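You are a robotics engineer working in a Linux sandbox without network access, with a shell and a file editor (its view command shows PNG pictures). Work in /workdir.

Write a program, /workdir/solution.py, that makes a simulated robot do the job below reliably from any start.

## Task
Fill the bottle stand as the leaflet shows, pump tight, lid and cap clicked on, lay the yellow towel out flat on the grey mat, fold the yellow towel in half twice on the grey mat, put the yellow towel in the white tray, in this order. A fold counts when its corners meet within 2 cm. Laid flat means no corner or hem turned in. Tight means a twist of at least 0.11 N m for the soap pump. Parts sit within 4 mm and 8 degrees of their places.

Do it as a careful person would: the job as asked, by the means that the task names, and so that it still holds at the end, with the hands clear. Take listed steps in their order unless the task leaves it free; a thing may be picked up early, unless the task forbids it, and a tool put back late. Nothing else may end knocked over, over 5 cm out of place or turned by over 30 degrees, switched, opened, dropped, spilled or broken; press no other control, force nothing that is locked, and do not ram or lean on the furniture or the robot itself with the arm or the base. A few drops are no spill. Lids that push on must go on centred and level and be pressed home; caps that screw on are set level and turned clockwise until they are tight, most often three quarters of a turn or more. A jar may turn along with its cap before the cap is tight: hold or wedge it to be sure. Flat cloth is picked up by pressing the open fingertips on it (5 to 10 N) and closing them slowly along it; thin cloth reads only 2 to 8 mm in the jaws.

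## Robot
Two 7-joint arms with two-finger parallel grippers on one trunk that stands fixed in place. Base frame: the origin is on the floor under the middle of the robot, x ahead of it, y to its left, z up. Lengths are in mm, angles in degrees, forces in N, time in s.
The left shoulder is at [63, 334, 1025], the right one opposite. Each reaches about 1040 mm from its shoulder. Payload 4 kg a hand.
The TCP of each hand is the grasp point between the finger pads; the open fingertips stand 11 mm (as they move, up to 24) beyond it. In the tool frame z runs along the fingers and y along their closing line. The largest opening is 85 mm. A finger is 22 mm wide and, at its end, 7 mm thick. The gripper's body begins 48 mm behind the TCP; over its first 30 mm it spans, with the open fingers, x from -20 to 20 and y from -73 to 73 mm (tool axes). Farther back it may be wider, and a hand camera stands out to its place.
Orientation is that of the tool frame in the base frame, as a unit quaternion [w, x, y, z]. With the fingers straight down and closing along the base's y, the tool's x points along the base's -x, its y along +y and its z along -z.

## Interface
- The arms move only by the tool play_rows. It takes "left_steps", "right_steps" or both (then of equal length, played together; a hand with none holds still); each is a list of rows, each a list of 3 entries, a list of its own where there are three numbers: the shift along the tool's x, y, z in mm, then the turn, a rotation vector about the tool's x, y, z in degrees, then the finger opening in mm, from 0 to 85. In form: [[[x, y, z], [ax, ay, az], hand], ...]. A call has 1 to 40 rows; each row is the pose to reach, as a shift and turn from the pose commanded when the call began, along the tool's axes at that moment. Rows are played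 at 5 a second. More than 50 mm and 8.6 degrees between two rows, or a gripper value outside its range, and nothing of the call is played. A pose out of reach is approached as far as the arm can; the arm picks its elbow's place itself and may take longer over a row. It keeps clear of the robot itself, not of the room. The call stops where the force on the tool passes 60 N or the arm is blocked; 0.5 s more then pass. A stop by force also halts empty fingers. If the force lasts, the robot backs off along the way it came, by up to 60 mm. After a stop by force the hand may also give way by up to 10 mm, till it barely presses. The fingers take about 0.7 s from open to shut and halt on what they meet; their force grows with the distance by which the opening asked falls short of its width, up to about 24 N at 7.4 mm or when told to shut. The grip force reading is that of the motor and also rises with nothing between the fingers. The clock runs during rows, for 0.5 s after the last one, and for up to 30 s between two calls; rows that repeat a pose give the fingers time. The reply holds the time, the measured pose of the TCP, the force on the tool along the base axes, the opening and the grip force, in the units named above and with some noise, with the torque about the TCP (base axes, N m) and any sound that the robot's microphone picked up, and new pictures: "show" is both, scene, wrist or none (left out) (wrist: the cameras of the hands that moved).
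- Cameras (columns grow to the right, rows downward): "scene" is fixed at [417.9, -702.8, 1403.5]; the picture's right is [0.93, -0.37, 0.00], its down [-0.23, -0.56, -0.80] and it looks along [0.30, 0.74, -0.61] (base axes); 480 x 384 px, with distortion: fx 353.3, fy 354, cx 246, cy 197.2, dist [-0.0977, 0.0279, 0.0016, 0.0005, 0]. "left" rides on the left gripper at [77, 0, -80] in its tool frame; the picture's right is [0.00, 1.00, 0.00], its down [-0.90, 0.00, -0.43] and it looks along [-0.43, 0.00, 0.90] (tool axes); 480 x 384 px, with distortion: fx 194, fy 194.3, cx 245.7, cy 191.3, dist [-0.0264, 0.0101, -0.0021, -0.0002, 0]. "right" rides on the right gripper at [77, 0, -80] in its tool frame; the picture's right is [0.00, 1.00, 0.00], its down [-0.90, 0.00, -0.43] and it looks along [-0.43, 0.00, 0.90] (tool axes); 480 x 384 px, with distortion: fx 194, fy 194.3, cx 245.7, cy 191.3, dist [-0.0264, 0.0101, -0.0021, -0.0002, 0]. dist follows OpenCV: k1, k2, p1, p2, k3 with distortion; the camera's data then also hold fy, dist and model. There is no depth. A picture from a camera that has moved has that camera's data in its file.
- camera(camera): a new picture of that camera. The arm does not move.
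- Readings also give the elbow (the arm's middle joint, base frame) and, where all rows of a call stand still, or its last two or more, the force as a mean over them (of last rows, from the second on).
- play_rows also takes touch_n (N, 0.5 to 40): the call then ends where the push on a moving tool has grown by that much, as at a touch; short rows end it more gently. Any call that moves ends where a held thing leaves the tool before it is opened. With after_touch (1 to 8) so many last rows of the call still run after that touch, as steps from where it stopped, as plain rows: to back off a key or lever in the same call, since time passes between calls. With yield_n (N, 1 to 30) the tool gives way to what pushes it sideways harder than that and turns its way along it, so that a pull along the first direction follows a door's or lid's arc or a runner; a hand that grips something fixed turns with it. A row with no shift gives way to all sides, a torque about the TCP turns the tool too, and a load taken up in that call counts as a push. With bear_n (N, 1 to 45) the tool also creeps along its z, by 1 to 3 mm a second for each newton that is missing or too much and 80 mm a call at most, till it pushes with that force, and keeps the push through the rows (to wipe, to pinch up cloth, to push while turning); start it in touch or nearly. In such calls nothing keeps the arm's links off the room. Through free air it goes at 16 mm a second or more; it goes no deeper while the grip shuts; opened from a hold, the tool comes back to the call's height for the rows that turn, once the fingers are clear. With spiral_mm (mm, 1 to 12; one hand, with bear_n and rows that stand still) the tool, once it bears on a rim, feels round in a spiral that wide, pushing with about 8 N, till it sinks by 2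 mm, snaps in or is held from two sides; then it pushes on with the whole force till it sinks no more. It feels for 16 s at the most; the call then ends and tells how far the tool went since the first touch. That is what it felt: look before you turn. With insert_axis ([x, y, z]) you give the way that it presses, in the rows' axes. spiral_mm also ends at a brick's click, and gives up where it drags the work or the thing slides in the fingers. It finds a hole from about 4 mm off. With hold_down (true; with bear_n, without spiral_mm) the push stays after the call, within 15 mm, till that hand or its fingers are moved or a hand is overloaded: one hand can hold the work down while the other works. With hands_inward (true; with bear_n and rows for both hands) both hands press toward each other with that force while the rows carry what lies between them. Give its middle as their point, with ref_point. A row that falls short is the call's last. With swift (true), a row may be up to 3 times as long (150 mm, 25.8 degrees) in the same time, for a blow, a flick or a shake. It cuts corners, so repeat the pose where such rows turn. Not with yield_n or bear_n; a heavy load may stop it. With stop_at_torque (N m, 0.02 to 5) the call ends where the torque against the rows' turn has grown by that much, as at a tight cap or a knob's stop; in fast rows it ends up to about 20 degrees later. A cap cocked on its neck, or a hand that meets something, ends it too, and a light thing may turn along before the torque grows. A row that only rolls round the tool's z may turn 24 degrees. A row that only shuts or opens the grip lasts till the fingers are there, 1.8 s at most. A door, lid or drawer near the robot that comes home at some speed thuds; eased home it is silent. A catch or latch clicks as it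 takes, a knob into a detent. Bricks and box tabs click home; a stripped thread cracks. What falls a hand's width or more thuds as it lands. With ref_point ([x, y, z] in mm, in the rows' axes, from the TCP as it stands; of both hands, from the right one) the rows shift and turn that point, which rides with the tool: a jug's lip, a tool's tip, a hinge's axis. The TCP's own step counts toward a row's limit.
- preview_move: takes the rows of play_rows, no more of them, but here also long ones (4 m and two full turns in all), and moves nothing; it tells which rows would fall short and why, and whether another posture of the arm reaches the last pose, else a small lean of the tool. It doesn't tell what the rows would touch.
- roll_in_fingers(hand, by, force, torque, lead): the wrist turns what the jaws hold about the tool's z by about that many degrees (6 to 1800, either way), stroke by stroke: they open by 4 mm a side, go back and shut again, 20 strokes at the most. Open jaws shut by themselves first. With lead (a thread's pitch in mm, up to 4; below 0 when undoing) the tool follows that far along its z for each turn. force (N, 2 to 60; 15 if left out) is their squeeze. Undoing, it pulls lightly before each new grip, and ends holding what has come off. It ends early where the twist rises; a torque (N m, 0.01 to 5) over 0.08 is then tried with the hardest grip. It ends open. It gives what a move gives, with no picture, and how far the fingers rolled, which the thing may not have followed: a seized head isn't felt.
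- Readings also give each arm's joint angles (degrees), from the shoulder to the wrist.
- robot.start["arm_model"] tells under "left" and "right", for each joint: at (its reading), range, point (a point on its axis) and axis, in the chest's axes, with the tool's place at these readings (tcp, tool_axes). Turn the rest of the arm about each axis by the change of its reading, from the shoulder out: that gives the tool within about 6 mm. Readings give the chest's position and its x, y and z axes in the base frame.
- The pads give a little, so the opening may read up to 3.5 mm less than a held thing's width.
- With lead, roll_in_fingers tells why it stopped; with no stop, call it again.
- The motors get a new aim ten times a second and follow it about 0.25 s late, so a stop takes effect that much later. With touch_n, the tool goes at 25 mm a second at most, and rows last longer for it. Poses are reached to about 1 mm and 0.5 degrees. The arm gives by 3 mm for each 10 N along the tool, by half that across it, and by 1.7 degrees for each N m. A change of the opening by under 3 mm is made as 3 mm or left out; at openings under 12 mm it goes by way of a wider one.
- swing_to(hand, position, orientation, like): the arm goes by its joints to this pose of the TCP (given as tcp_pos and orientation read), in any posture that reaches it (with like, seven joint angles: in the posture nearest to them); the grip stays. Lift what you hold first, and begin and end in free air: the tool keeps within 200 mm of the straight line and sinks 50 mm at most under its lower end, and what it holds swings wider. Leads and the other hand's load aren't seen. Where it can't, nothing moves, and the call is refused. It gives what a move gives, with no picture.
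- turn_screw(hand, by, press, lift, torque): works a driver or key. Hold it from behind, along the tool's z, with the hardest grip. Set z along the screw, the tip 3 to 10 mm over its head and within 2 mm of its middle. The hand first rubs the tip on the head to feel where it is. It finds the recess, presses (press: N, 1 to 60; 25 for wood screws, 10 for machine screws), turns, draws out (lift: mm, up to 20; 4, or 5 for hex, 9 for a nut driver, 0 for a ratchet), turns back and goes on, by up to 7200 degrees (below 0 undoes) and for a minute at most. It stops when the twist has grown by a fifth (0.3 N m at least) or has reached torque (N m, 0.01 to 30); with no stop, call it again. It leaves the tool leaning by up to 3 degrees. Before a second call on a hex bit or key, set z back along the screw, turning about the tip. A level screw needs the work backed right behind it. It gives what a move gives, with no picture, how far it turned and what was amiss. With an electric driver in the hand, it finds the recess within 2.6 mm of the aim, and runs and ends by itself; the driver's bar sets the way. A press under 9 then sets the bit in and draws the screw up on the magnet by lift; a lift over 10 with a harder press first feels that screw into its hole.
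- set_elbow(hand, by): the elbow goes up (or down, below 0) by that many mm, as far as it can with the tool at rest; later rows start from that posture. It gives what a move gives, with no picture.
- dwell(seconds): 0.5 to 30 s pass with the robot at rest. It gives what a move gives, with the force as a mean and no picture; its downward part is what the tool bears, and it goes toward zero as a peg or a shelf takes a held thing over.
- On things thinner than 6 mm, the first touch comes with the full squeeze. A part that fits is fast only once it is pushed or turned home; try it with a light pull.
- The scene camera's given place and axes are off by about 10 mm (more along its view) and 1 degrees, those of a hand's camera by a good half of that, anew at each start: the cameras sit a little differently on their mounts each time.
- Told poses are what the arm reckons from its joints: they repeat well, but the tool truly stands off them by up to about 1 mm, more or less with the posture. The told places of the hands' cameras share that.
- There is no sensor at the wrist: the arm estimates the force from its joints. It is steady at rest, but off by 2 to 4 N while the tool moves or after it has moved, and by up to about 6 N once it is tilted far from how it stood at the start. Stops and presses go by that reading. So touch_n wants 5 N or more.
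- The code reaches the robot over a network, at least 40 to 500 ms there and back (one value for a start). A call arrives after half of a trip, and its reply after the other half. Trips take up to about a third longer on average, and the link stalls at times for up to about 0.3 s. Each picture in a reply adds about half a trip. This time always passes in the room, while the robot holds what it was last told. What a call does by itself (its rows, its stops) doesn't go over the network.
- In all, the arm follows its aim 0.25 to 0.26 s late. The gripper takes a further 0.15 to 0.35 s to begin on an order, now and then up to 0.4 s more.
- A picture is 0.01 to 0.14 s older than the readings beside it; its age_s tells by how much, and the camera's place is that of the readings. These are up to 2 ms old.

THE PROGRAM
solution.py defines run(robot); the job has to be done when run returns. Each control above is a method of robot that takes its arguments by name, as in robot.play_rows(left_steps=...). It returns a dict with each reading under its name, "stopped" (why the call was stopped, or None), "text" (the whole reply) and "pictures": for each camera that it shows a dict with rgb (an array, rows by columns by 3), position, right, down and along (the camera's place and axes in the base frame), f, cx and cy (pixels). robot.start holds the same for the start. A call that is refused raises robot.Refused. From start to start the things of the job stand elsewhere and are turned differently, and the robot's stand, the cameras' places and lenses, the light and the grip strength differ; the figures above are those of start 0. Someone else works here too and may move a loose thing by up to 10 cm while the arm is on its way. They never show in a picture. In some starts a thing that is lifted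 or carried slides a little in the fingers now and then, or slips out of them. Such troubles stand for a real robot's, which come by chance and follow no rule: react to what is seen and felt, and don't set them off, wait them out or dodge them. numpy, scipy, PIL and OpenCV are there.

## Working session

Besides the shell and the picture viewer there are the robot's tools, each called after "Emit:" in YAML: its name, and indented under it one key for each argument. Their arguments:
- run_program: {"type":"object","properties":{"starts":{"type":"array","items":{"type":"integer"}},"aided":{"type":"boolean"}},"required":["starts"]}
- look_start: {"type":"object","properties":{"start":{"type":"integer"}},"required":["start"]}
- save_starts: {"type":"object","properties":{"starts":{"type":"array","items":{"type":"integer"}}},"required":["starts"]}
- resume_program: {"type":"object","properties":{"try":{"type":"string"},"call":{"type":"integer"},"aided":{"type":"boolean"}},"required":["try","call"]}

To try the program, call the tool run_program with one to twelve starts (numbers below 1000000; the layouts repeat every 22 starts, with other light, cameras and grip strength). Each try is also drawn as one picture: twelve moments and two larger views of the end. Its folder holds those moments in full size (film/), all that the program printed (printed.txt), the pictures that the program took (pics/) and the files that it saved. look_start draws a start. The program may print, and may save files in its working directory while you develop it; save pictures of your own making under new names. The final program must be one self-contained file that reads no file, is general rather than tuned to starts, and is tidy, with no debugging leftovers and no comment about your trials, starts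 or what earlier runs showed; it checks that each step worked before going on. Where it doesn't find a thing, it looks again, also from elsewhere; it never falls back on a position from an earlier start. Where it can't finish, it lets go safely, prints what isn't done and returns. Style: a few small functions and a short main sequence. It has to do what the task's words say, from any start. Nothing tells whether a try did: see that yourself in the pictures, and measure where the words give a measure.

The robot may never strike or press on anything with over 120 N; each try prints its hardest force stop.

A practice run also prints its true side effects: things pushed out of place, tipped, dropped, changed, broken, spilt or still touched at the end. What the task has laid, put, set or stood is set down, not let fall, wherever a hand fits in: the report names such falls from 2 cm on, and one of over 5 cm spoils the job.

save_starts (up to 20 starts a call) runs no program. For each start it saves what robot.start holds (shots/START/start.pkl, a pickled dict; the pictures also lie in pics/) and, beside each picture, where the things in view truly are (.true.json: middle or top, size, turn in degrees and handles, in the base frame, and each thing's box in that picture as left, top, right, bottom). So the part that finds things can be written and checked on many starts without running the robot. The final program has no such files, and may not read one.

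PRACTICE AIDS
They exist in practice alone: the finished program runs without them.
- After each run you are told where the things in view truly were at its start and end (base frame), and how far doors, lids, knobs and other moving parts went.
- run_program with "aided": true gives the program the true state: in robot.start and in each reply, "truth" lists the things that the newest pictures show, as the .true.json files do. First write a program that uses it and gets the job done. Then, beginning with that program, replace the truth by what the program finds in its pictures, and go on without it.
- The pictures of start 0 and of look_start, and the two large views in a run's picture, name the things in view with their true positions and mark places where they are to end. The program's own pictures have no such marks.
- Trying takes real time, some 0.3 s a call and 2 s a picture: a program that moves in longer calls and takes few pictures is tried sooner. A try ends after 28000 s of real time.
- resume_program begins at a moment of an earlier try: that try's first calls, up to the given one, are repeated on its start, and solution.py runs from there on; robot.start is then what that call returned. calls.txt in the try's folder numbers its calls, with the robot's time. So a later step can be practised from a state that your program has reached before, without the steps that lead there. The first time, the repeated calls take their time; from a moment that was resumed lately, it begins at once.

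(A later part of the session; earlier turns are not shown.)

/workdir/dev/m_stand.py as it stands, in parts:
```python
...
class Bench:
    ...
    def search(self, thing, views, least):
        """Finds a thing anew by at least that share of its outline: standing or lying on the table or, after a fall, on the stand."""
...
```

```bash
cd /workdir; cat dev/m_stand.py
```

```text
# ---------------------------------------------------------------- the bottle stand

STANDING = [3, 3, 0.01, 0.01, 0.01, 5]
LOOSE = [3, 3, 3, 4, 4, 4]
SPARE, RUN_IN = 16.0, 36.0
STROKE, SLIP, NOZZLE_PLAY, THREAD, PITCH = 70, 30, 42, 720, 3.0
HOPS = [0 * UP] + [radius * toward(a + 15 * radius) for radius in (2, 4) for a in range(0, 360, 60)]
Seat = namedtuple("Seat", "base offset entry slack turns")


def make_things():
    """The stand, its parts and the pump's holder. Labels, slots and nozzle point along -x."""
    nozzle = block(np.linspace(-33.7, -5, 6), (-3.2, 3.2), (37.5, 43))
    return (Thing("bottle stand", [(block((-35.8, 35.8), (-101, 101), (0, 26)), WOOD)], sides=2),
            Thing("soap bottle", [(block((-25.8, 25.8), (-25.8, 25.8), (0, 88.5)), PINK), (drum((11.8, 88.5), (11.8, 103)), PINK)],
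                  [(68, 14, 52)], label=(76, 44, 68), sides=4),
            Thing("freshener jar", [(drum((26.7, 0), (26.7, 45.5)), GREEN), (drum((21.2, 45.5), (21.2, 54.3)), GREEN)],
                  [(36, 9, 53)], label=(86, 24, 40)),
            Thing("gargle bottle", [(drum((20.6, 0), (20.6, 59.5), (11, 68.5)), DARK), (drum((13.7, 76), (13.7, 87.3)), WHITE)],
                  [(50, 12, 41)], label=(120, 29, 51)),
            Thing("dosing cap", [(drum((16.6, 0), (16.5, 24)), BLUE)], [(14, 8, 34)]),
            Thing("vented lid", [(drum((26.2, 0), (26.6, 18)), WHITE)], [(11, 7, 53)]),
            Thing("soap pump", [(drum((15.5, 0), (15.5, 18)), WHITE), (drum((11, 34), (11, 44)), WHITE), (nozzle, WHITE),
                                (drum((4.5, 18), (4.5, 34), step=45), WHITE),
                                (drum(*((2.5, z) for z in np.linspace(-77, 0, 8)), step=45), WHITE)],
                  [(12, 6, 31), (-22, 6, 5), (-42, 6, 5)], sides=1),
            Thing("pump holder", [(drum((29, 0), (29, 8)), STEEL), (drum((11, 8), (11, 102)), STEEL)]))


def turn_to_label(bottle, views, others):
    """Turns a bottle's model about its axis till its label lies where the views show it."""
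    span, low, high = bottle.label
    side, azimuths = bottle.solids[0], np.arange(0, 360, 2)
    outward = np.array([toward(a) for a in azimuths])
    reach = outward @ side.normals.T / np.where(abs(side.normals[:, 2]) < 0.1, -side.offsets, np.inf)
    normals = side.normals[reach.argmax(1)] @ bottle.R.T
    points = bottle.place(outward / reach.max(1)[:, None] + np.linspace(low, high, 7)[:, None, None] * UP)
    votes = weights = 0.0
    for view in views:
        weight = (np.clip((unit(view.position - points) * normals).sum(-1) - 0.12, 0, 1) ** 2 * view.shows(points, others)).mean(0)
        seen = view.colours(points)
        paper = (PAPER(seen) & ~side.colour(seen)).mean(0) > 0.4
        votes, weights = votes + weight * np.where(paper, 1, -1), weights + weight
    turns = np.arange(0, 360, 90 if bottle.sides else 2) + 0.0
    covered = abs(wrap(azimuths - 180 - turns[:, None])) < span / 2
    bottle.R = bottle.R @ turn(turns[(covered @ (votes / (weights + 0.01))).argmax()] * UP)


def turn_to_slots(lid, views):
    """Turns the lid's model till its slots lie on the dark stripes."""
    along, across = np.meshgrid(np.linspace(-12, 12, 9), np.arange(-10.5, 11, 3.5))
    stripes = np.stack([along, across, np.full_like(along, 18)], -1)
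    turns = [lid.R @ turn(azimuth * UP) for azimuth in range(0, 180, 2)]
    lid.R = max(turns, key=lambda R: sum(view.colours(lid.p + stripes @ R.T).mean((1, 2)) @ [3, -4, 3, -4, 3, -4, 3] for view in views))


def turn_to_nozzle(pump, views):
    """Turns the upright pump's model till its nozzle lies where the views show it."""
    out, aside = np.meshgrid(np.linspace(18, 31, 6), (-8, -1.5, 1.5, 8))
    lines = np.stack([-out, aside, np.full_like(out, 41)], -1)
    turns = [pump.R @ turn(azimuth * UP) for azimuth in range(0, 360, 3)]
    pump.R = max(turns, key=lambda R: sum(WHITE(view.colours(pump.p + lines @ R.T)).mean(1) @ [-2, 3, 3, -2] for view in views))
    fit(pump, views, [1, 1, 1, 0.01, 0.01, 5], reaches=(4, 2, 2))


def grasps(part):
    """Ways to hold a part as it rests: place and axes of the tool in the part's axes, width, and which grip it is."""
    if part.upright():
        ways = [aim(azimuth, tilt) for azimuth in range(0, 360, 90 if part.sides == 4 else 15) for tilt in (0, 10, 20, 32, -10, -20, -32)]
    else:
        azimuth = wrap(heading(part.R[2]))
        azimuth -= wrap(azimuth, 90) if part.sides == 4 else 0
        ways = [aim(azimuth + 90 + 90 * side, side * tilt) for side in (1, -1) for tilt in (0, 15, 30, 45, 52, 60, 68, 80, 90, 100, 115, 130)]
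    own = part.moved(np.zeros(3), np.eye(3)).points()
    for (number, (height, depth, width)), R in product(enumerate(part.grips[:1] if part.upright() else part.grips), ways):
        p = height * UP - (tip_length(width) - depth) * R[:, 2]
        if Body(finger_solids(width + 6), p, R).gap(own) > 1:
            yield p, R, width, number


def leaflet(foot, R):
    """The room that the leaflet takes as it leans back from its foot."""
    return Body([Solid(np.r_[block((0, 310), (-230, 230), [-5]), block((142, 310), (-230, 230), [260])])], foot, R)


def gap_between(first, second):
    return min(first.gap(second.points()), second.gap(first.points()))


def find_stand(stand, hand, mat, views, others=()):
    """Finds the stand in the views, or else in new ones from round the mat."""
    table, views = mat.p[2] - MAT_THICKNESS, list(views)
    for side in (90, 60, -90, 0, None):
        if find(stand, views, frame(mat.p, 0).grid(640, 5.0), stand.rests(table), others, STANDING) > 0.25:
            return face_away(stand, 180)
        if side is not None:
            target = mat.place(320 * toward(side))
            views += [look(hand, target, hand.bearing(target) + azimuth, 140, 340, table + HEADROOM + 10) for azimuth in (-30, 30)]
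    raise Trouble("the bottle stand is not to be seen")


class Bench:
    """The bottle stand, the things about it and the hand that works there."""

    def __init__(self, rig, mat, views):
        self.rig, self.mat, self.hold, self.done = rig, mat, None, set()
        self.things = self.stand, self.soap, self.jar, self.gargle, self.cap, self.lid, self.pump, self.holder = make_things()
        find_stand(self.stand, rig.nearest(mat.p), mat, views)
        self.hand = rig.nearest(self.stand.p)
        self.table = mat.p[2] - MAT_THICKNESS
        self.seats = {self.jar: Seat(self.stand, (0, -2.5, 6), 20, 8, [0]),
                      self.gargle: Seat(self.stand, (0, -69, 6), 20, 8, [0]),
                      self.soap: Seat(self.stand, (0, 65, 6), 20, 8, [0]),
                      self.pump: Seat(self.soap, (0, 0, 94.5), 86, 14, range(0, 360, 15)),
                      self.lid: Seat(self.jar, (0, 0, 47), 8, 2.5, [0, 180]),
                      self.cap: Seat(self.gargle, (0, 0, 68), 20, 4, range(0, 360, 15))}

    def seat_of(self, part):
        seat = self.seats[part]
        return seat.base.place(np.array(seat.offset, float))

    def others(self, *left_out):
        return [thing for thing in self.things if thing.p is not None and thing not in left_out]

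    def obstacles(self, *left_out):
        """The other things, and the leaflet that leans back behind the stand."""
        return self.others(*left_out) + [leaflet(self.stand.at(88, 0), self.stand.R)]

    def look(self, target, azimuth, aside, above):
        return look(self.hand, target, self.hand.bearing(target) + azimuth, aside, above, self.table + HEADROOM + 10)

    # Seeing

    def confirm(self, thing, views):
        """Fits a thing near where it was; tells whether it is there."""
        p, R = thing.p, thing.R
        seen = fit(thing, views, STANDING if thing.R[2, 2] > 0.9999 and thing is not self.pump else LOOSE, self.others(thing))[0]
        log('CONFIRM', thing.name, f'{seen:.2f}', thing.p - p, turn_of(thing.R @ R.T))
        if seen < 0.3 or norm(thing.p - p) > 12:
            thing.p, thing.R = p, R
            return False
        return True

    def check_unmoved(self, thing, view):
        """Makes sure that a view does not gainsay where a thing is thought to be; tells where it shows it."""
        twin, others = thing.moved(thing.p, thing.R), self.others(thing)
        if sum(len(outline(twin, solid, view, others)[0]) for solid in twin.solids) < 30:
            return thing
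        seen = fit(twin, [view], STANDING, others)[0]
        log('UNMOVED', thing.name, f'{seen:.2f}', twin.p - thing.p)
        if seen < 0.25 or norm(twin.p - thing.p) > 6.5:
            raise Trouble(f"the {thing.name} has moved")
        return twin if seen > 0.6 and norm(twin.p - thing.p) < 3.5 else thing

    def search(self, thing, views, least):
        """Finds a thing anew by at least that share of its outline: standing or lying on the table or, after a fall, on the stand."""
        grid = frame(self.stand.at(-110, 0), 0).grid(400, 4.0)
        choices = [(self.table, 0, STANDING)]
        if thing in self.seats:
            seat, top = self.seat_of(thing)[2] if self.seats[thing].base.p is not None else self.table, self.table + 26
            choices += [(self.table + 5, 90, LOOSE), (seat, 0, LOOSE), (top, 0, LOOSE), (seat, 22, LOOSE), (top, 90, LOOSE)]
        if thing is self.pump:
            choices[:2] = choices[1], (self.table + 10, 0, [3, 3, 3, 1, 1, 8])
        best, others = (least, None, thing.R), self.obstacles(thing, thing is self.pump and self.holder)
        for floor, tilt, spread in choices:
            seen = find(thing, views, grid, thing.rests(floor, tilt), others, spread)
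            best = max(best, (seen, thing.p, thing.R), key=lambda found: found[0])
            if seen > 0.5:
                break
        seen, thing.p, thing.R = best
        if thing.p is not None and thing.p[2] < self.table + 1 and abs(self.mat.local(thing.p)[:2]).max() < MAT_SIZE / 2:
            thing.p = at_height(thing.p, self.mat.p[2])
        log('SEARCH', thing.name, f'{seen:.2f}', thing.p, thing.R[:, 0] * 100, thing.R[:, 2] * 100)

    def survey(self):
        """Finds all things, looking from more places while one is missing."""
        views, middle = [], self.stand.at(-110, 40)
        for least, places in ((0.5, [(0, 0, 0, 70, 370), (0, 0, 60, 180, 290), (0, 0, -60, 180, 290)]),
                              (0.28, [(0, 160, 0, 40, 300), (0, -160, 0, 40, 300), (80, 0, 0, 20, 300)])):
            views += [self.look(middle + self.stand.R @ (ahead, left, 0), *way) for ahead, left, *way in places]
            before = self.stand.moved(self.stand.p, self.stand.R)
            if not self.confirm(self.stand, views):
                find_stand(self.stand, self.hand, self.mat, views, self.others(self.stand))
            for thing in self.things[1:]:
                if thing in self.done:
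                    thing.p, thing.R = self.stand.place(before.local(thing.p)), self.stand.R @ before.R.T @ thing.R
                elif thing is self.holder and self.pump.p is not None and self.pump.upright() and self.pump.p[2] < self.table + 95:
                    thing.p = at_height(self.pump.p, self.table)
                elif thing.p is None or not self.confirm(thing, views):
                    self.search(thing, views, least)
            if len(self.others()) == len(self.things):
                return

    def inspect(self, thing):
        """Takes a close look at a thing from three sides and finds its front; near its seat, sees to its base too."""
        for _ in range(3):
            if thing.p is not None:
                views = [self.look(thing.points().mean(0), side, 150, 200) for side in (-100, 0, 100)]
                near = thing in self.seats and norm(thing.p - self.seat_of(thing)) < 15
                if self.confirm(thing, views):
                    if near:
                        self.confirm(self.seats[thing].base, views)
                    if thing.label:
                        turn_to_label(thing, views, self.others(thing))
                    elif thing is self.lid:
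                        turn_to_slots(thing, views)
                    elif thing is self.pump and thing.upright():
                        turn_to_nozzle(thing, views)
                    report(self.rig.robot, self, 'inspect', [thing])
                    return
            self.survey()
        raise Trouble(f"the {thing.name} is not to be seen")

    def sits(self, part):
        """Whether a part is on its seat, level and the right way round."""
        facing = heading(part.R[:, 0]) - heading(self.stand.R[:, 0])
        return (norm(part.p - self.seat_of(part)) < 7 and angle_between(part.R[:, 2], UP) < 8
                and (part in (self.pump, self.cap) or min(abs(wrap(facing - a)) for a in self.seats[part].turns) < 4.5))

    # Planning

    def rate(self, p, R, opening, rise, obstacles):
        """How well the hand gets to a pose from above: 1 is with ease, under 0 not at all."""
        ease = -1 if abs(R[2, 1]) > 0.15 else min(self.hand.ease(q, R, 25) for q in (p, p + rise * UP))
        if ease <= 0:
            return -1.0
        points = hand_points(p, R, opening)
        column = np.concatenate([points - back * R[:, 2] + up * UP for back, up in ((0, 0), (18, 0), (RUN_IN, 0), (RUN_IN, 25), (RUN_IN, 55))])
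        column = column[column[:, 2] < max(points[:, 2].min() + 1, self.table + HEADROOM)]
        gap = min(body.gap(column) for body in obstacles)
        return min(0.8, 2 * ease, (gap - 1) / 7, (points[:, 2].min() - self.table - 1) / 1.5) - 0.002 * angle_between(R[:, 2], -UP)

    def rates(self, part, holds, p, R, rise):
        obstacles = [body for body in self.obstacles(part) if body.gap(p) < 200] + [part.moved(p, R)]
        return np.array([self.rate(p + R @ place, R @ axes, width + SPARE, rise, obstacles) for place, axes, width, _ in holds])

    def stopovers(self, part, R):
        """Poses on the mat, clear of other things and at a handy distance, for a part that has these axes."""
        places = self.mat.grid(88, 22).reshape(-1, 3)
        near = [min(other.gap(place + 20 * UP) for other in self.others(part)) for place in places]
        place = places[np.argmin(abs(norm((places - self.hand.shoulder)[:, :2]) - 600) + 5 * np.maximum(0, 150 - np.array(near))
                                 + 0.3 * norm(places - self.stand.p))]
        for azimuth in range(0, 360, 30):
            axes = turn(azimuth * UP) @ (R if part is self.pump else np.eye(3))
            shape = part.moved(np.zeros(3), axes).points()
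            yield place - at_height(shape.mean(0), shape[:, 2].min()), axes

    def plan(self, part):
        """A grasp that takes a part to its seat, or else to a handier pose on the mat: grasp, place, axes, and which."""
        holds, p, entry = list(grasps(part)), self.seat_of(part), self.seats[part].entry
        turns = [self.stand.R @ turn(a * UP) for a in self.seats[part].turns]
        now = self.rates(part, holds, part.p, part.R, 30)
        usable = np.array([number == 0 and (part is not self.pump or not part.moved(np.zeros(3), np.eye(3)).hides(
            place + axes @ self.hand.camera, np.array([-83 * UP]), 0.0)[0]) for place, axes, _, number in holds])
        seated = np.array([np.where(usable, self.rates(part, holds, p + 5 * UP, R, entry + 5), -1) for R in turns])
        direct = np.minimum(now, seated)
        which, hold = np.unravel_index(direct.argmax(), direct.shape)
        best = direct.max(), holds[hold], p, turns[which], True
        if best[0] < 0.35:
            for place, R in self.stopovers(part, part.R):
                there = self.rates(part, holds, place, R, 30)
                onward = np.minimum(there, seated).max() if part.upright() or part is self.pump else 1.0
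                score = min(np.minimum(now, there).max(), onward) - 0.2
                if score > best[0] and not (part is self.pump and part.upright()):
                    best = score, holds[np.minimum(now, there).argmax()], place, R, False
        log('PLAN', part.name, f'{best[0]:.2f} direct {direct.max():.2f} now {now.max():.2f} seat {seated.max():.2f}', best[4], best[1][3],
            'pick', part.R @ best[1][1][:, 0] * 100, part.R @ best[1][1][:, 2] * 100, 'put', best[3] @ best[1][1][:, 0] * 100, best[3] @ best[1][1][:, 2] * 100)
        if best[0] < -0.15:
            raise Trouble(f"there is no way to take hold of the {part.name}")
        return best[1:]

    # Handling

    def follow_hand(self, part):
        part.p, part.R = self.hand.p + self.hand.R @ self.hold[0], self.hand.R @ self.hold[1]

    def tool_for(self, p, R):
        """The pose of the tool that has the held part at this one."""
        axes = R @ self.hold[1].T
        return p - axes @ self.hold[0], axes

    def pick(self, part, grasp):
        hand, rig, (place, axes, width, _) = self.hand, self.rig, grasp
        p, R = part.place(place), part.R @ axes
        start = p - RUN_IN * R[:, 2]
        over = start + max(0, part.points()[:, 2].max() + 12 - hand_points(start, R, width + SPARE)[:, 2].min()) * UP
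        rig.fly(hand, over, hand.within_reach(over, R), 85, self.table + HEADROOM + 30)
        self.check_unmoved(part, photograph(hand))
        rig.follow({hand: [(q, hand.within_reach(q, R), width + SPARE) for q in (over, over, start, start)]}, step=15)
        rig.go(hand, start, R)
        if rig.feel(hand, p, 8.0) > 3:
            raise Trouble(f"the fingers met something at the {part.name}")
        rig.go(hand, opening=0)
        log('GRIP', part.name, hand.read('width'), hand.read('grip_force'), hand.read('ft_force'), hand.pose()[0] - p)
        if abs(hand.read("width") - width + 0.5) > 3:
            raise Trouble(f"the fingers missed the {part.name}")
        p, R = hand.p, hand.R
        middle = (part.at(0, 0, place[2]) - p) @ R
        self.hold = (part.p - p) @ R - (0, middle[1], 0), R.T @ part.R

    def carry(self, part, p, R):
        """Takes the held part to a pose, nowhere higher than it must go to clear the table and the other things."""
        hand, obstacles, goal = self.hand, self.obstacles(part), self.tool_for(p, R)

        def clear(place, axes):
            axes = hand.within_reach(place, axes)
            load, points = part.moved(place + axes @ self.hold[0], axes @ self.hold[1]), hand_points(place, axes, hand.read("width"))
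            return (min(load.points()[:, 2].min() - 10, points[:, 2].min()) > self.table + 6
                    and all(min(body.gap(points), gap_between(body, load)) > 9 for body in obstacles if body.gap(place) < 200))

        at, turned = hand.line((hand.p, hand.R), goal)
        poses = [at(share) for share in np.linspace(0, 1, 2 + int(max(norm(goal[0] - hand.p) / 20, turned / 5)))]
        heights = [next((z for z in hand.p[2] + np.arange(6, 300, 8) if clear(at_height(q, z), axes)), hand.p[2] + 300) for q, axes in poses]
        way = [(at_height(q, z), axes) for (q, axes), z in zip(poses, ndimage.maximum_filter1d(heights, 3))]
        self.rig.follow({hand: [(q, hand.within_reach(q, axes), None) for q, axes in way] + [(*goal, None)] * 2}, step=25)
        self.follow_hand(part)

    def let_go(self):
        hand, self.hold = self.hand, None
        self.rig.go(hand, opening=min(85, hand.read("width") + SPARE))
        clear = hand.p - RUN_IN * hand.R[:, 2]
        way = chain([hand.p, clear, at_height(clear, max(clear[2] + 20, self.table + HEADROOM + 30))], 4)
        self.rig.follow({hand: [(p, hand.within_reach(p, hand.R), None) for p in way]})

    def set_down(self, part, p, R):
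        """Puts the held part on a free place."""
        self.carry(part, p + 18 * UP, R)
        self.rig.feel(self.hand, self.hand.p - 24 * UP)
        part.p, part.R = p, R
        self.let_go()

    def sight_slide(self, part):
        """Sees how far the part has slid in the fingers; gives the view."""
        self.follow_hand(part)
        view, twin = photograph(self.hand), part.moved(part.p, part.R)
        seen = fit(twin, [view], [0.01, 0.01, 6, 0.01, 0.01, 0.01], self.others(part), (14, 6, 3))[0]
        log('SLIDE', part.name, f'{seen:.2f}', twin.p - part.p); report(self.rig.robot, self, 'held', [part])
        if seen > 0.15:
            part.p, self.hold = twin.p, ((twin.p - self.hand.p) @ self.hand.R, self.hold[1])
        return view

    def insert(self, part, seat, R):
        """Lowers the held part into or onto its base, hopping about where it meets the rim."""
        hand, rig, base, offset = self.hand, self.rig, seat.base, np.array(seat.offset, float)
        self.carry(part, base.place(offset) + (seat.entry + 14) * UP, R)
        base.p = self.check_unmoved(base, self.sight_slide(part)).p
        p, height = base.place(offset), seat.entry + 9
        for hop in HOPS:
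            rig.follow({hand: [(at_height(hand.p, hand.p[2] + 3 * bool(hop.any())), None, None),
                               (*self.tool_for(p + hop + height * UP, R), None)]}, step=10)
            rig.go(hand, *self.tool_for(p + hop + (height - 1) * UP, R))
            rig.feel(hand, hand.p - (height + 8) * UP)
            self.follow_hand(part)
            log('INSERT', part.name, part.p - p, turn_of(part.R @ R.T), hand.read('ft_force'))
            if part.p[2] > p[2] + 2:
                rig.press(hand, 8)
                self.follow_hand(part)
                log('PRESS', part.name, part.p - p, hand.read('ft_force'))
            if part.p[2] > p[2] + seat.slack and not hop.any():
                self.sight_slide(part)
            if part.p[2] < p[2] + seat.slack:
                part.p, part.R = at_height(part.p, p[2]), R
                return self.let_go()
            height = part.p[2] - p[2] + 9
        rig.go(hand, *self.tool_for(at_height(part.p, p[2] + seat.entry + 14), R), step=10)
        raise Trouble(f"the {part.name} does not go home")

    def park(self, part, rested):
        """Frees the hand after a mishap; a part that it still holds is put down as it rested before."""
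        if self.hold:
            self.rig.play({self.hand: [(self.hand.p, self.hand.R, 0)] * 5})
        if not self.hold or self.hand.read("width") < 2:
            self.let_go()
        elif part is self.pump and rested[2, 2] > 0.9:
            self.insert(part, Seat(self.holder, (0, 0, 88), 92, 14, []), rested)
        else:
            hold = [(-self.hold[0] @ self.hold[1], self.hold[1].T, self.hand.read("width"), 0)]
            self.set_down(part, *max(self.stopovers(part, rested), key=lambda pose: self.rates(part, hold, *pose, 30)[0]))

    def bring(self, part):
        """Takes a part to its seat, by way of the mat if need be, till it is seen to sit there."""
        self.inspect(self.seats[part].base)
        for _ in range(9):
            self.inspect(part)
            if self.sits(part):
                return self.done.add(part)
            before = part.p, part.R
            grasp, p, R, direct = self.plan(part)
            try:
                self.pick(part, grasp)
                if direct:
                    self.insert(part, self.seats[part], R)
                else:
                    self.set_down(part, p, R)
            except Trouble as trouble:
                print(f"Trying again: {trouble}.")
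                log('TROUBLE', trouble)
                part.p, part.R = before
                with suppress(Trouble):
                    self.park(part, before[1])
                part.p = None
                self.survey()
        raise Trouble(f"the {part.name} does not get to its place")

    def click(self, part):
        """Presses a lid or cap with the shut fingers till it is heard to snap on."""
        hand, rig = self.hand, self.rig
        top = part.at(0, 0, part.local(part.points())[:, 2].max())
        poses = [(top - tip_length(0) * R[:, 2], R) for R in (aim(azimuth, tilt) for azimuth in range(0, 360, 15) for tilt in (0, 5, 10, 20))]
        p, R = max(poses, key=lambda pose: self.rate(*pose, 0, 30, self.obstacles(part, self.seats[part].base)))
        rig.fly(hand, p + 20 * UP, hand.within_reach(p + 20 * UP, R), 0, self.table + HEADROOM + 30)
        rig.go(hand, p + 8 * UP, R)
        rig.feel(hand, p - 8 * UP)
        log('TOP', part.name, (hand.p + tip_length(0) * hand.R[:, 2])[2] - self.table - 6, hand.read('ft_force'), R[:, 2])
        for force in (16, 24, 32):
            heard = "snap" in rig.press(hand, force, 6)
            log('TOP', force, heard, (hand.p + tip_length(0) * hand.R[:, 2])[2] - self.table - 6, hand.read('ft_force'))
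        rig.go(hand, hand.p + 45 * UP, step=10)
        self.let_go()

    def stroke(self, by, lifted=False):
        """Turns the pump's collar by up to that many degrees, the fingers clear of the nozzle even if they slip; tells how far."""
        hand, rig, pump = self.hand, self.rig, self.pump
        bearing, (height, depth, width) = hand.bearing(pump.p), pump.grips[0]

        def pose(azimuth, tilt):
            R = aim(bearing + azimuth, tilt)
            return self.soap.at(0, 0, 92 + height) - (tip_length(width) - depth) * R[:, 2], R

        tilt = max(range(0, 36, 3), key=lambda t: min(0.15, *(hand.ease(*pose(a, t)) for a in (-STROKE, 0, STROKE))))
        nozzle = heading(pump.R[:, 0]) - bearing
        first = min((a for a in range(-STROKE, STROKE + 1) if all(abs(wrap(nozzle - a + slip, 180)) < NOZZLE_PLAY for slip in (0, SLIP))),
                    key=lambda a: abs(a + by / 2))
        last, (p, R) = np.clip(first + by, -STROKE, STROKE), pose(first, tilt)
        if norm(hand.p - p) > 45:
            rig.fly(hand, p + 50 * UP, hand.within_reach(p + 50 * UP, R), 85, self.table + HEADROOM + 30)
            rig.follow({hand: [(q, hand.within_reach(q, R), None) for q in np.linspace(p + 40 * UP, p, 4)]})
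        else:
            back = (pose(a, tilt) for a in np.linspace(wrap(heading(hand.R[:, 0]) - bearing), first, 8))
            rig.follow({hand: [(q + 6 * UP, axes, 85) for q, axes in back]})
        rig.go(hand, p, R)
        rig.go(hand, opening=0)
        log('STROKE', by, tilt, first, 'nozzle', wrap(heading(pump.R[:, 0])), hand.read('width'), hand.read('ft_force'), hand.p - p)
        if abs(hand.read("width") - width) > 3:
            raise Trouble("the fingers missed the pump's collar")
        start, azimuths = hand.R, np.r_[first, first, np.linspace(first, last, 2 + int(abs(last - first) / 4.5)), last]
        if lifted:
            rig.go(hand, p + 12 * UP, step=4)
            log('LIFTED', hand.read('ft_force'), hand.read('width'))
            stop = rig.play({hand: [(q + 12 * UP, axes, 0) for q, axes in (pose(a, tilt) for a in azimuths)]}, stop_at_torque=0.6)
            rig.feel(hand, hand.p - 18 * UP)
        else:
            stop = rig.play({hand: [(*pose(a, tilt), 0) for a in azimuths]}, bear_n=8, insert_axis=(-UP @ hand.R).tolist(), stop_at_torque=0.6)
        turned = turn_of(hand.R @ start.T)[2]
        log('TURNED', turned, bool(stop), hand.read('ft_force'), hand.read('torque').tolist(), hand.p - p)
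        pump.R = turn(turned * UP) @ pump.R
        pump.p = pump.p + (0 if lifted else PITCH * turned / 360) * UP
        rig.go(hand, opening=85)
        log('OPENED', hand.read('torque').tolist())
        return turned

    def turn_pump(self, by, lifted=False):
        """Turns the pump stroke by stroke and looks at it; tells how far the fingers turned and how far it lags behind them."""
        turned = 0.0
        with suppress(Trouble):
            for _ in range(16):
                if abs(by - turned) > 2.5:
                    turned += self.stroke(by - turned, lifted)
        self.let_go()
        reckoned = self.pump.R
        self.inspect(self.pump)
        log('LAG', turned, turn_of(self.pump.R @ reckoned.T)[2], self.pump.p - self.seat_of(self.pump))
        return turned, turn_of(self.pump.R @ reckoned.T)[2]

    def tighten(self):
        """Sets the nozzle to the front, where the thread will end too, and screws the pump down till its collar slips in the grip."""
        for _ in range(4):
            askew = wrap(heading(self.stand.R[:, 0]) - heading(self.pump.R[:, 0]))
            if abs(askew) > 3.5:
                self.turn_pump(askew, lifted=True)
            if not self.sits(self.pump):
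                self.bring(self.pump)
        left = THREAD + 0.75 * SLIP
        for _ in range(14):
            turned, lag = self.turn_pump(-max(left, SLIP))
            left += turned + lag
            if lag > 0.4 * SLIP and self.pump.p[2] < self.seat_of(self.pump)[2] - 4:
                return
        raise Trouble("the pump does not get tight")
```

```bash
cd /workdir; for s in 28 34; do echo == $s; grep -E "^(TRUTH inspect soap pump|STROKE|TURNED|LAG|LIFTED|TROUBLE|TOP|REFUSED)|heard|INSERT soap pump" runs/021_start$s/log.txt | awk '/^STROKE/{s=$2" tilt "$3" w"$7; next} /^TURNED/{print "  S",s,"->",$2,$3,$(NF-5),$(NF-4),$(NF-3),$(NF-2),$(NF-1),$NF; next} {print}' | sed 's/| l .*>>/>>/' | cut -c1-170; done
```

```text
== 28
TRUTH inspect soap pump err [ 0.2  0.  -0.2] yaw 0.59 true [582.0, 332.0, 811.0] -96.0 0
INSERT soap pump [-0.  -0.8  2.3] [-0.3 -0.2 -0.1] [0.3 1.4 1.2]
TRUTH inspect soap pump err [0.8 1.2 0.2] yaw -0.48 true [768.0, 478.0, 824.0] 89.0 0
LIFTED [-0.3 -0.6 -3.5] 30.4
  S -178.62 tilt 6 w30.4 -> -97.54 False 0.21, 0.02] [ 0.3 3. -1.1]
LIFTED [-0.1  1.1 -1. ] 30.7
  S -81.08 tilt 6 w30.7 -> -81.04 False -0.07, -0.2] [-1.1 1.5 0. ]
TRUTH inspect soap pump err [-0.1  0.3  0.5] yaw 0.42 true [749.0, 479.0, 822.0] -90.0 0
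LAG -178.58 0.48 [ 0.1 -0.2 -1.1]
  S -742.5 tilt 6 w30.4 -> -99.86 False 0.25, -0.08] [ 1.1 1.2 -2.1]
  S -642.64 tilt 6 w30.7 -> -139.72 False [0.17, 0.07, 0.04] [-0.3 1.7 -1.5]
  S -502.92 tilt 6 w30.4 -> -40.98 False 0.3, -0.24] [ 1.2 0.6 -1.1]
  S -461.94 tilt 6 w30.7 -> -139.5 False -0.27, -0.06] [ 0.4 1.8 -1.4]
  S -322.44 tilt 6 w30.7 -> -40.38 False 0.06, -0.11] [ 0.9 0.5 -0.1]
  S -282.06 tilt 6 w30.7 -> -138.81 False [-0.06, 0.19, 0.44] [-0.3 3.2 -3.7]
  S -143.25 tilt 6 w30.7 -> -39.85 False 0.27, 0.32] [ 0.8 1.4 -2.6]
TRUTH inspect soap pump err [-0.6  1.5  0.1] yaw -0.2 true [769.0, 479.0, 818.0] 90.0 0
LAG -639.1 98.47 [-0.1  0.4 -5.4]
#292 t=737.3 rt=1184 play_rows {'touch_n': 6.0} >> heard: snap stopped in row 5 (left hand): the force on the tool changed by as much as was asked; the commanded pose now
TOP vented lid 64.99 [-0.8  0.3  1.4] [ 0.1  0.  -1. ]
TOP 16 False 64.5 [-4.5  0.  16. ]
TOP 24 False 64.31 [-7.7 -0.2 24.1]
TOP 32 False 64.02 [-9.6 -0.4 32.5]
#349 t=876.0 rt=1425 play_rows {'touch_n': 6.0} >> heard: snap stopped in row 4 (left hand): the force on the tool changed by as much as was asked; the commanded pose now
TOP dosing cap 92.8 [-2.3  0.4  1.8] [ 0.1 -0.  -1. ]
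TOP 16 False 92.41 [-3.8  0.4 16. ]
TOP 24 False 92.51 [-6.2  0.4 24.8]
TOP 32 False 92.43 [-7.1  1.7 31.6]
== 34
TROUBLE a move stopped: stopped in row 4 (left hand): the held thing left the tool; the commanded pose is now the measured one
TRUTH inspect soap pump err [0.4 1.  2. ] yaw -116.61 true [656.0, 474.0, 764.0] 114.0 100
INSERT soap pump [0.2 0.8 7.9] [-0.4 -0.4  0.4] [ 0.6  1.5 -0.2]
TRUTH inspect soap pump err [0.8 1.7 1.2] yaw 0.43 true [767.0, 484.0, 831.0] 147.0 6
INSERT soap pump [ 0.8 -0.4  1.1] [ 0.5 -0.2  0.1] [2.  2.3 1.5]
TRUTH inspect soap pump err [ 0.9 -0.   0.7] yaw -0.32 true [770.0, 478.0, 824.0] 89.0 0
LIFTED [ 0.1  0.7 -2.3] 30.4
  S -178.68 tilt 6 w30.4 -> -98.95 False 0.18, -0.03] [ 0.5 2.1 -0.7]
LIFTED [ 1.3  0.7 -2.3] 30.8
  S -79.73 tilt 6 w30.8 -> -79.9 False [-0.12, 0.33, -0.04] [-0.9 1.5 -0.8]
TRUTH inspect soap pump err [0.8 1.  0.1] yaw 0.22 true [751.0, 478.0, 823.0] -90.0 0
LAG -178.85 0.39 [-0.2 -0.1 -0.7]
  S -742.5 tilt 6 w30.4 -> -100.15 False 0.44, 0.0] [ 0.6 0.9 -1.4]
  S -642.35 tilt 6 w30.8 -> -140.46 False [-0.28, -0.03, -0.09] [-0.1 1.8 -0.8]
  S -501.89 tilt 6 w30.8 -> -38.6 False -0.1] [ 0.8 0.6 -1. ]
  S -463.29 tilt 6 w30.8 -> -140.23 False [-0.17, 0.16, 0.0] [-0.2 2.4 -1.5]
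  S -323.05 tilt 6 w30.8 -> -41.32 False 0.29, -0.09] [1.2 0.6 0. ]
  S -281.73 tilt 6 w30.8 -> -138.83 False [-0.69, -0.04, 0.63] [-1.2 3.3 -3.2]
  S -142.9 tilt 6 w30.8 -> -38.54 False 0.34, 0.5] [ 0.9 0.7 -1.6]
REFUSED swing_to it found no way there; nothing moved
```

```bash
cd /workdir; for f in runs/01[678]_start*/log.txt runs/020_start*/log.txt; do grep -q "TRUTH.*soap pump" $f && { echo -n "$f: "; grep -E "^TRUTH .* soap pump err" $f | python3 -c "
import sys,re
o=[]
for l in sys.stdin:
    m=re.search(r'true \[(.*)\] (\S+) (\S+)',l); z=float(m.group(1).split(',')[2])
    if z>800 and float(m.group(3))<10: o.append(f'{z:.0f}/{float(m.group(2)):.0f}')
print(*o)"; }; done; ls runs/021_start28; tail -5 runs/021_start28/printed.txt; grep -A14 "^Traceback" runs/021_start21/log.txt | tail -1; tail -4 runs/021_start21/log.txt | cut -c1-200
```

```text
runs/016_start0/log.txt: 921/75 824/98 824/98 823/43 822/-108 822/-146 822/-177 820/45 820/34 820/5 819/-134 819/-150 819/-169 818/109
runs/016_start13/log.txt: 923/105 824/106 824/106 823/-1 823/-10 823/-30 822/-166 822/-162 822/-172 822/-179
runs/018_start4/log.txt: 811/-113 924/48 824/51 824/51 823/-10 822/-148 822/176 821/38 821/-4 819/-142 819/178 818/49 818/49 818/51 818/50 818/50
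runs/018_start5/log.txt: 922/-139 824/-138 824/-138 823/159 822/38 822/-45 821/178 819/40 819/-22 818/-140 818/-141 820/-152
runs/018_start6/log.txt: 811/-96 925/98 824/96 824/96 823/-10 823/-41 822/165 820/27 819/-110 819/179 818/130 818/106
runs/018_start9/log.txt: 923/110 824/110 824/110 823/-4 822/-141 822/175 820/38 820/13 819/-125 819/177 819/108 818/108
runs/020_start12/log.txt: 922/152 922/145 831/146 924/66 824/65 818/88 818/88
runs/020_start21/log.txt: 922/36 824/39 818/62 818/63 818/62
runs/020_start6/log.txt: 811/-96 924/37 824/36
calls.txt
film
film.png
log.txt
pics
printed.txt
solution.py
v
    return [look(hand, target, hand.bearing(target) + side, 70, above, self.top + HEADROOM) for side in (-30, 30)]
Refused: it found no way there; nothing moved
```

```bash
cd /workdir; for s in 34 21; do grep -B3 "^REFUSED" runs/021_start$s/log.txt | cut -c1-420; done; sed -n '/^def look/,/^def /p' dev/m_view.py; grep -c "swing_to" runs/021_start*/log.txt | tr '\n' ' '; cat dev/m_geometry.py | head -60
```

```text
#310 t=681.3 rt=1112 play_rows {'swift': True} | l n=8 p=[595.2, 443.3, 930.3] w=85.1 gf=0.1 F=[0.9, 0.0, -1.6] Tz=-0.01 q=[-31, 26, -24, 129, -20, -25, 25]
#311 t=None rt=1113 camera {'camera': 'left'}
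#312 t=682.8 rt=1115 play_rows {} | l n=2 p=[595.2, 443.2, 985.0] w=85.1 gf=0.1 F=[1.7, 0.3, 0.0] Tz=0.01 q=[-29, 17, -20, 125, -24, -13, 27]
REFUSED swing_to it found no way there; nothing moved
#95 t=196.9 rt=456 play_rows {'swift': True} | r n=8 p=[224.8, -598.0, 922.9] w=84.6 gf=0.1 F=[-0.7, 0.8, 1.1] Tz=-0.02 q=[92, -8, 132, 132, 38, 41, -97]
#96 t=None rt=458 camera {'camera': 'right'}
#97 t=198.3 rt=459 play_rows {} | r n=2 p=[225.0, -597.5, 978.0] w=84.6 gf=0.0 F=[-1.3, -0.1, 1.2] Tz=-0.18 q=[84, 2, 131, 126, 22, 48, -76]
REFUSED swing_to it found no way there; nothing moved
def look(hand, target, azimuth, aside, above, floor):
    """A view of the target that looks toward the azimuth from that far aside and above."""
    p, R = sight(hand, target, target - aside * toward(azimuth) + above * UP, floor)
    hand.rig.fly(hand, p, R, 85, floor + 20)
    return photograph(hand)
runs/021_start0/log.txt:2 runs/021_start14/log.txt:2 runs/021_start16/log.txt:2 runs/021_start18/log.txt:5 runs/021_start2/log.txt:2 runs/021_start21/log.txt:5 runs/021_start28/log.txt:14 runs/021_start3/log.txt:2 runs/021_start34/log.txt:13 runs/021_start5/log.txt:2 runs/021_start7/log.txt:2 runs/021_start8/log.txt:2 from collections import namedtuple
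from contextlib import suppress
from functools import lru_cache, partial
from itertools import product
from operator import itemgetter

import cv2
import numpy as np
from scipy import ndimage
from scipy.optimize import least_squares
from scipy.spatial import ConvexHull
from scipy.spatial.distance import cdist
from scipy.spatial.transform import Rotation

UP = np.array([0.0, 0.0, 1.0])


class Trouble(Exception):
    """A step did not work."""


class OutOfReach(Trouble):
    """An arm fell short of a pose."""


# ---------------------------------------------------------------- geometry

def norm(v):
    return np.linalg.norm(v, axis=-1)


def unit(v):
    v = np.asarray(v, float)
    return v / np.maximum(norm(v), 1e-9)[..., None]


def cross(a, b):
    return np.array([a[1] * b[2] - a[2] * b[1], a[2] * b[0] - a[0] * b[2], a[0] * b[1] - a[1] * b[0]])


def wrap(angle, period=360.0):
    return (angle + period / 2) % period - period / 2


def angle_between(a, b):
    return np.degrees(np.arctan2(norm(cross(a, b)), a @ b))


def heading(v):
    return np.degrees(np.arctan2(v[1], v[0]))


def toward(azimuth):
    return np.array([np.cos(np.radians(azimuth)), np.sin(np.radians(azimuth)), 0.0])


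def at_height(p, z):
    return np.array([p[0], p[1], z], float)
```

```bash
cd /workdir; cat dev/m_view.py; sed -n 60,164p dev/m_geometry.py | grep -E "^(def|class|    def) " ; cat dev/m_things.py | grep -E -A1 "^(def|class|    def) "; sed -n '/^#28[0-9]/,/^#312/p' runs/021_start34/log.txt | grep -E "^#30[3-9]|TROUBLE|STROKE" | cut -c1-260
```

```text
# ---------------------------------------------------------------- pictures

def colour(hues=(0, 360), chromas=(0, 9), greens=(0, 999)):
    """A test for pixels, by hue and chroma of red and blue against green, and by the green itself."""
    def test(rgb):
        red, green, blue = np.moveaxis(rgb + 4.0, -1, 0)
        x, y = np.log(red / green), np.log(blue / green)
        chroma = np.hypot(x, y)
        return (((np.degrees(np.arctan2(y, x)) - hues[0]) % 360 <= hues[1] - hues[0])
                & (chroma >= chromas[0]) & (chroma < chromas[1]) & (green > greens[0]) & (green < greens[1]))
    return test


TEAL = colour((155, 205), (0.19, 0.6), (40, 999))
GREY = colour(chromas=(0, 0.2), greens=(0, 150))
PINK = colour((-15, 40), (0.2, 9), (45, 999))
GREEN = colour((205, 265), (0.2, 9), (45, 999))
BLUE = colour((115, 160), (0.22, 9), (30, 999))
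WOOD = colour((285, 320), (0.3, 9), (45, 999))
WHITE = colour(chromas=(0, 0.17), greens=(115, 999))
PAPER = colour(chromas=(0, 0.2), greens=(88, 999))
STEEL = colour(chromas=(0, 0.2), greens=(60, 999))
DARK = colour(greens=(0, 64))
MAT_GREY = np.array([88.0, 90.0, 95.0])


class View:
    """A picture, with the place and lens of its camera and the fingers that stand in it."""

    def __init__(self, picture, hand=None):
        self.rgb = (picture["rgb"] * (hand.gain if hand else 1.0)).astype(np.float32)
        self.told = np.array(picture["position"], float), np.array([picture[k] for k in ("right", "down", "along")], float).T
        self.focus = np.array([picture["f"], picture["fy"]])
        self.centre = np.array([picture["cx"], picture["cy"]])
        self.dist = np.array(picture["dist"], float)
        self.fingers = hand and Body(finger_solids(int(np.clip(hand.read("width"), 0, 85))), *hand.pose())
        self.mounted(hand.mount if hand else np.zeros(6))

    def mounted(self, mount):
        """Corrects the camera's place by a shift and a turn in its own axes."""
        position, axes = self.told
        self.position, self.axes = position + axes @ mount[:3], axes @ turn(mount[3:])
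        return self

    def project(self, points):
        local = (points - self.position) @ self.axes
        x, y = np.moveaxis(np.clip(local[..., :2] / np.maximum(local[..., 2:], 1.0), -1.6, 1.6), -1, 0)
        k1, k2, p1, p2, k3 = self.dist
        r2 = x * x + y * y
        radial = 1 + r2 * (k1 + r2 * (k2 + r2 * k3))
        return self.centre + self.focus * np.stack([x * radial + 2 * p1 * x * y + p2 * (r2 + 2 * x * x),
                                                    y * radial + 2 * p2 * x * y + p1 * (r2 + 2 * y * y)], -1)

    def inside(self, pixels):
        return ((pixels > 1) & (pixels < np.array(self.rgb.shape[1::-1]) - 2)).all(-1)

    def shows(self, points, others=()):
        """Which points lie in the picture, hidden neither by the fingers nor by other bodies."""
        shown = self.inside(self.project(points))
        for body in filter(None, [self.fingers, *others]):
            shown &= ~body.hides(self.position, points)
        return shown

    def read(self, pixels):
        return np.stack([ndimage.map_coordinates(self.rgb[..., c], [pixels[..., 1], pixels[..., 0]], order=1, mode="nearest")
                         for c in range(3)], -1)

    def colours(self, points):
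        return self.read(self.project(points))

    @lru_cache(64)
    def mask(self, test):
        """The picture as 1 where it has a colour, 0 where it has not, and NaN on the fingers and at its border."""
        mask = test(self.rgb).astype(np.float32)
        for solid in self.fingers.solids if self.fingers else []:
            hull = cv2.convexHull(self.project(self.fingers.place(solid.points)).astype(np.int32))
            cv2.fillConvexPoly(mask, hull, float("nan"))
        return mask

    def votes(self, grid, test):
        """The mask on a map of points."""
        coarse = self.project(grid[::4, ::4]).astype(np.float32)
        rows, columns = np.indices(grid.shape[:2], np.float32) / 4
        pixels = cv2.remap(coarse, columns, rows, cv2.INTER_LINEAR, borderMode=cv2.BORDER_REPLICATE)
        return cv2.remap(self.mask(test), pixels, None, cv2.INTER_NEAREST, borderValue=float("nan"))


def agreed(views, grid, test):
    """The share of the views that see a colour at each point of a map."""
    votes = np.array([view.votes(grid, test) for view in views])
    return (votes > 0).sum(0, np.float32) / np.maximum(np.isfinite(votes).sum(0, np.float32), min(2, len(views)))


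def outline(body, solid, view, others):
    """Points of a solid, in its own axes, that the view should see on the body's outline, and their tangents."""
    pixels = view.project(body.place(solid.points))
    ring = cv2.convexHull(pixels.astype(np.float32), returnPoints=False)[:, 0]
    ring = np.r_[ring, ring[0]]
    run = np.r_[0, np.cumsum(norm(np.diff(pixels[ring], axis=0)))]
    ticks = np.linspace(0, run[-1], int(np.clip(run[-1] / 2.5, 8, 120)), endpoint=False) + 1
    points, ahead = (np.stack([np.interp(ticks + shift, run, c) for c in solid.points[ring].T], -1) for shift in (0, 0.3))
    eye = body.local(view.position)
    keep = view.shows(body.place(points), others)
    for other in body.solids:
        if other is not solid:
            keep &= ~other.meets(eye, 2 * points - eye if other.colour is solid.colour else points, 0.7)
    return points[keep], unit(ahead - points)[keep]


def find_edges(view, points, tangents, reach, test):
    """Near each point of an outline, the pixel where the inner colour ends, the outward direction, and whether it does."""
    pixels = view.project(points)
    along = unit(view.project(points + 0.1 * tangents) - pixels)
    outward = np.stack([along[:, 1], -along[:, 0]], -1)
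    offsets = np.arange(-reach - 2.5, reach + 2.75, 0.5)
    profile = sum(view.read(pixels[:, None] + offsets[:, None] * outward[:, None] + shift * along[:, None])
                  for shift in (-1, 0, 1)) / 3
    like = test(profile)
    steps = norm(profile[:, 6:-2] - profile[:, 2:-6])
    ends = like[:, 1:-7] & ~like[:, 8:]
    peaks = ends[:, 1:-1] & (steps[:, 1:-1] >= np.maximum(steps[:, :-2], steps[:, 2:]))
    best = (peaks * steps[:, 1:-1] / (1 + (offsets[5:-5] / reach) ** 2)).argmax(1)
    before, peak, after = (steps[np.arange(len(best)), best + k] for k in range(3))
    offset = offsets[best + 5] + 0.25 * (after - before) / np.maximum(2 * peak - before - after, 1e-6)
    return pixels + offset[:, None] * outward, outward, peaks.any(1)


def fit(body, views, spread, others=(), reaches=(6, 3, 2)):
    """Moves a body till its outline lies on edges; tells how much of it does, and the error of the camera's mount.

    The spread tells how far it may be off: shift and turn in the base frame, then, if wanted, those of the mount.
    """
    spread, values = np.array(spread, float), np.zeros(len(spread))
    p, R = body.p, body.R

    def pose(values):
        body.p, body.R = p + values[:3], turn(values[3:6]) @ R
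        for view in views if len(values) > 6 else []:
            view.mounted(values[6:])

    def gaps(values):
        pose(values)
        return np.concatenate([[]] + [((view.project(body.place(points[good])) - pixels[good]) * outward[good]).sum(1)
                                      for view, points, pixels, outward, good in edges])

    for reach in reaches:
        edges = []
        for view, solid in product(views, body.solids):
            points, tangents = outline(body, solid, view, others)
            if len(points):
                edges.append((view, points, *find_edges(view, body.place(points), tangents @ body.R.T, reach, solid.colour)))
        values = least_squares(lambda v: np.r_[gaps(v), v / spread], values, loss="cauchy", f_scale=max(0.5, reach / 4),
                               x_scale=spread, max_nfev=8).x
    return (abs(gaps(values)) < 1).sum() / max(20, sum(len(points) for _, points, *_ in edges)), values[6:]


def photograph(hand):
    return View(hand.rig.robot.camera(camera=hand.name)["pictures"][hand.name], hand)


def sight(hand, target, eye, floor):
    """A pose above the floor that has the camera at the eye, or as near to it as the arm allows, and the target in view."""
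    bearing, best = hand.bearing(eye), (75, None)
    for pull in range(0, 300, 30):
        place = eye + pull * toward(bearing) * np.sign(450 - norm((eye - hand.shoulder)[:2]))
        for azimuth, tilt in product(bearing + np.arange(-135, 136, 15), range(-10, 55, 6)):
            R = aim(azimuth, tilt)
            p = place - R @ hand.camera
            p[2] += max(0, floor - hand_points(p, R, 85)[:, 2].min())
            right, down, ahead = unit(target - p - R @ hand.camera) @ R @ hand.camera_axes
            cost = (pull / 5 + np.degrees(np.hypot(0.6 * np.arctan2(right, ahead), np.arctan2(down, ahead) + 0.35))
                    + 0.1 * abs(wrap(azimuth - heading(target - eye))) + 0.1 * (p[2] + R[2] @ hand.camera - eye[2]))
            if cost < best[0] and down < 0.1 and hand.ease(p, R, 38) > 0.25:
                best = cost, (p, R)
        if best[0] < pull / 5 + 6:
            break
    if best[1] is None:
        raise Trouble("no pose to look from")
    return best[1]


def look(hand, target, azimuth, aside, above, floor):
    """A view of the target that looks toward the azimuth from that far aside and above."""
    p, R = sight(hand, target, target - aside * toward(azimuth) + above * UP, floor)
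    hand.rig.fly(hand, p, R, 85, floor + 20)
    return photograph(hand)
def level(v):
def turn(vector):
def turn_of(R):
def swing_between(a, b):
def lean(azimuth, tilt):
def aim(azimuth, tilt=0.0):
def blend(first, second, share):
def chain(corners, count):
def block(xs, ys, zs):
def drum(*rings, step=15):
class Solid:
    def __init__(self, points, colour=None):
    def gap(self, points):
    def meets(self, eye, points, margin):
class Body:
    def __init__(self, solids, p=None, R=np.eye(3)):
    def at(self, x, y, z=0.0):
    def place(self, points):
    def local(self, points):
    def moved(self, p, R):
    def points(self):
    def gap(self, points):
    def hides(self, eye, points, margin=2.0):
    def grid(self, reach, pitch):
def frame(origin, azimuth):
class Thing(Body):
    """A body with a name. Grips are heights on its axis, each with the depth in the fingers and the width there."""
--
    def __init__(self, name, solids, grips=(), label=None, sides=None):
        super().__init__([Solid(*solid) for solid in solids])
--
    def upright(self):
        return self.R[2, 2] > 0.99
--
    def rests(self, floor, tilt=0):
        """The ways in which it may rest on a floor at that tilt, as axes and height."""
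--
def correlate(image, kernel):
    """Slides a centred kernel, of which only a part may be filled, over a map."""
--
def spot(thing, views, grid, rests, others, count=4):
    """The likeliest poses of a thing, judged by its colours on a map at the heights of its solids."""
--
def find(thing, views, grid, rests, others, spread, reaches=(8, 3, 2)):
    """Puts a thing's model where the views show it best; tells how much of its outline they show."""
--
def face_away(body, period):
    """Of the turns of a model that look alike, takes the one whose x points away from the robot."""
--
def find_mat(rig):
    """The grey mat, roughly."""
--
def calibrate(hand, mat):
    """Finds how a hand's camera sits and tints, and where the mat lies, from the mat's edges and a touch on it."""
STROKE -501.89 6 -31 nozzle 119.61 30.8 [0.2 1.8 0.1] [-0.1 -0.6 -0.7]
STROKE -463.29 6 70 nozzle 81.01 30.8 [0.4 0.8 0.5] [-0.2 -0.1 -0.2]
STROKE -323.05 6 -29 nozzle -59.23 30.8 [-0.8 -0.8  0.4] [-0.1 -0.1  0.5]
STROKE -281.73 6 70 nozzle -100.55 30.8 [1.2 0.2 0.4] [0.2 0.1 0.5]
STROKE -142.9 6 -30 nozzle 120.62 30.8 [ 0.7  0.  -0.5] [-0.8 -0.5 -0.1]
#303 t=666.4 rt=1088 play_rows {} | l n=22 p=[760.4, 477.2, 867.1] w=85.1 gf=0.1 F=[1.9, 0.7, -0.4] Tz=0.0 q=[-9, 66, 2, 28, 4, 83, -60]
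#304 t=667.3 rt=1089 play_rows {} | l n=1 p=[759.9, 477.9, 867.3] w=85.1 gf=0.0 F=[0.2, 0.1, 0.4] Tz=-0.02 q=[-9, 66, 2, 27, 3, 84, -61]
#305 t=669.7 rt=1093 play_rows {} | l n=1 p=[758.7, 477.5, 869.8] w=46.0 gf=30.5 F=[0.1, 1.4, 4.1] Tz=-0.23 q=[-9, 67, 2, 25, 3, 86, -60]
STROKE -104.35 6 59 nozzle 82.08 46.0 [0.1 1.4 4.1] [-1.6  0.2  2.4]
#306 t=671.0 rt=1097 play_rows {} | l n=1 p=[759.9, 477.2, 867.6] w=62.0 gf=0.1 F=[1.1, -0.2, -0.1] Tz=-0.1 q=[-9, 66, 2, 27, 3, 84, -61]
#307 t=673.2 rt=1100 play_rows {} | l n=8 p=[758.5, 474.4, 925.2] w=62.0 gf=0.0 F=[0.7, 0.1, 0.5] Tz=-0.07 q=[-9, 63, 2, 25, 3, 88, -61]
#308 t=677.3 rt=1106 play_rows {'swift': True} | l n=12 p=[721.9, 625.1, 928.3] w=85.1 gf=0.1 F=[-0.2, 2.0, -1.6] Tz=-0.19 q=[-46, 72, -49, 23, 8, 87, 82]
#309 t=None rt=1107 camera {'camera': 'left'}
```

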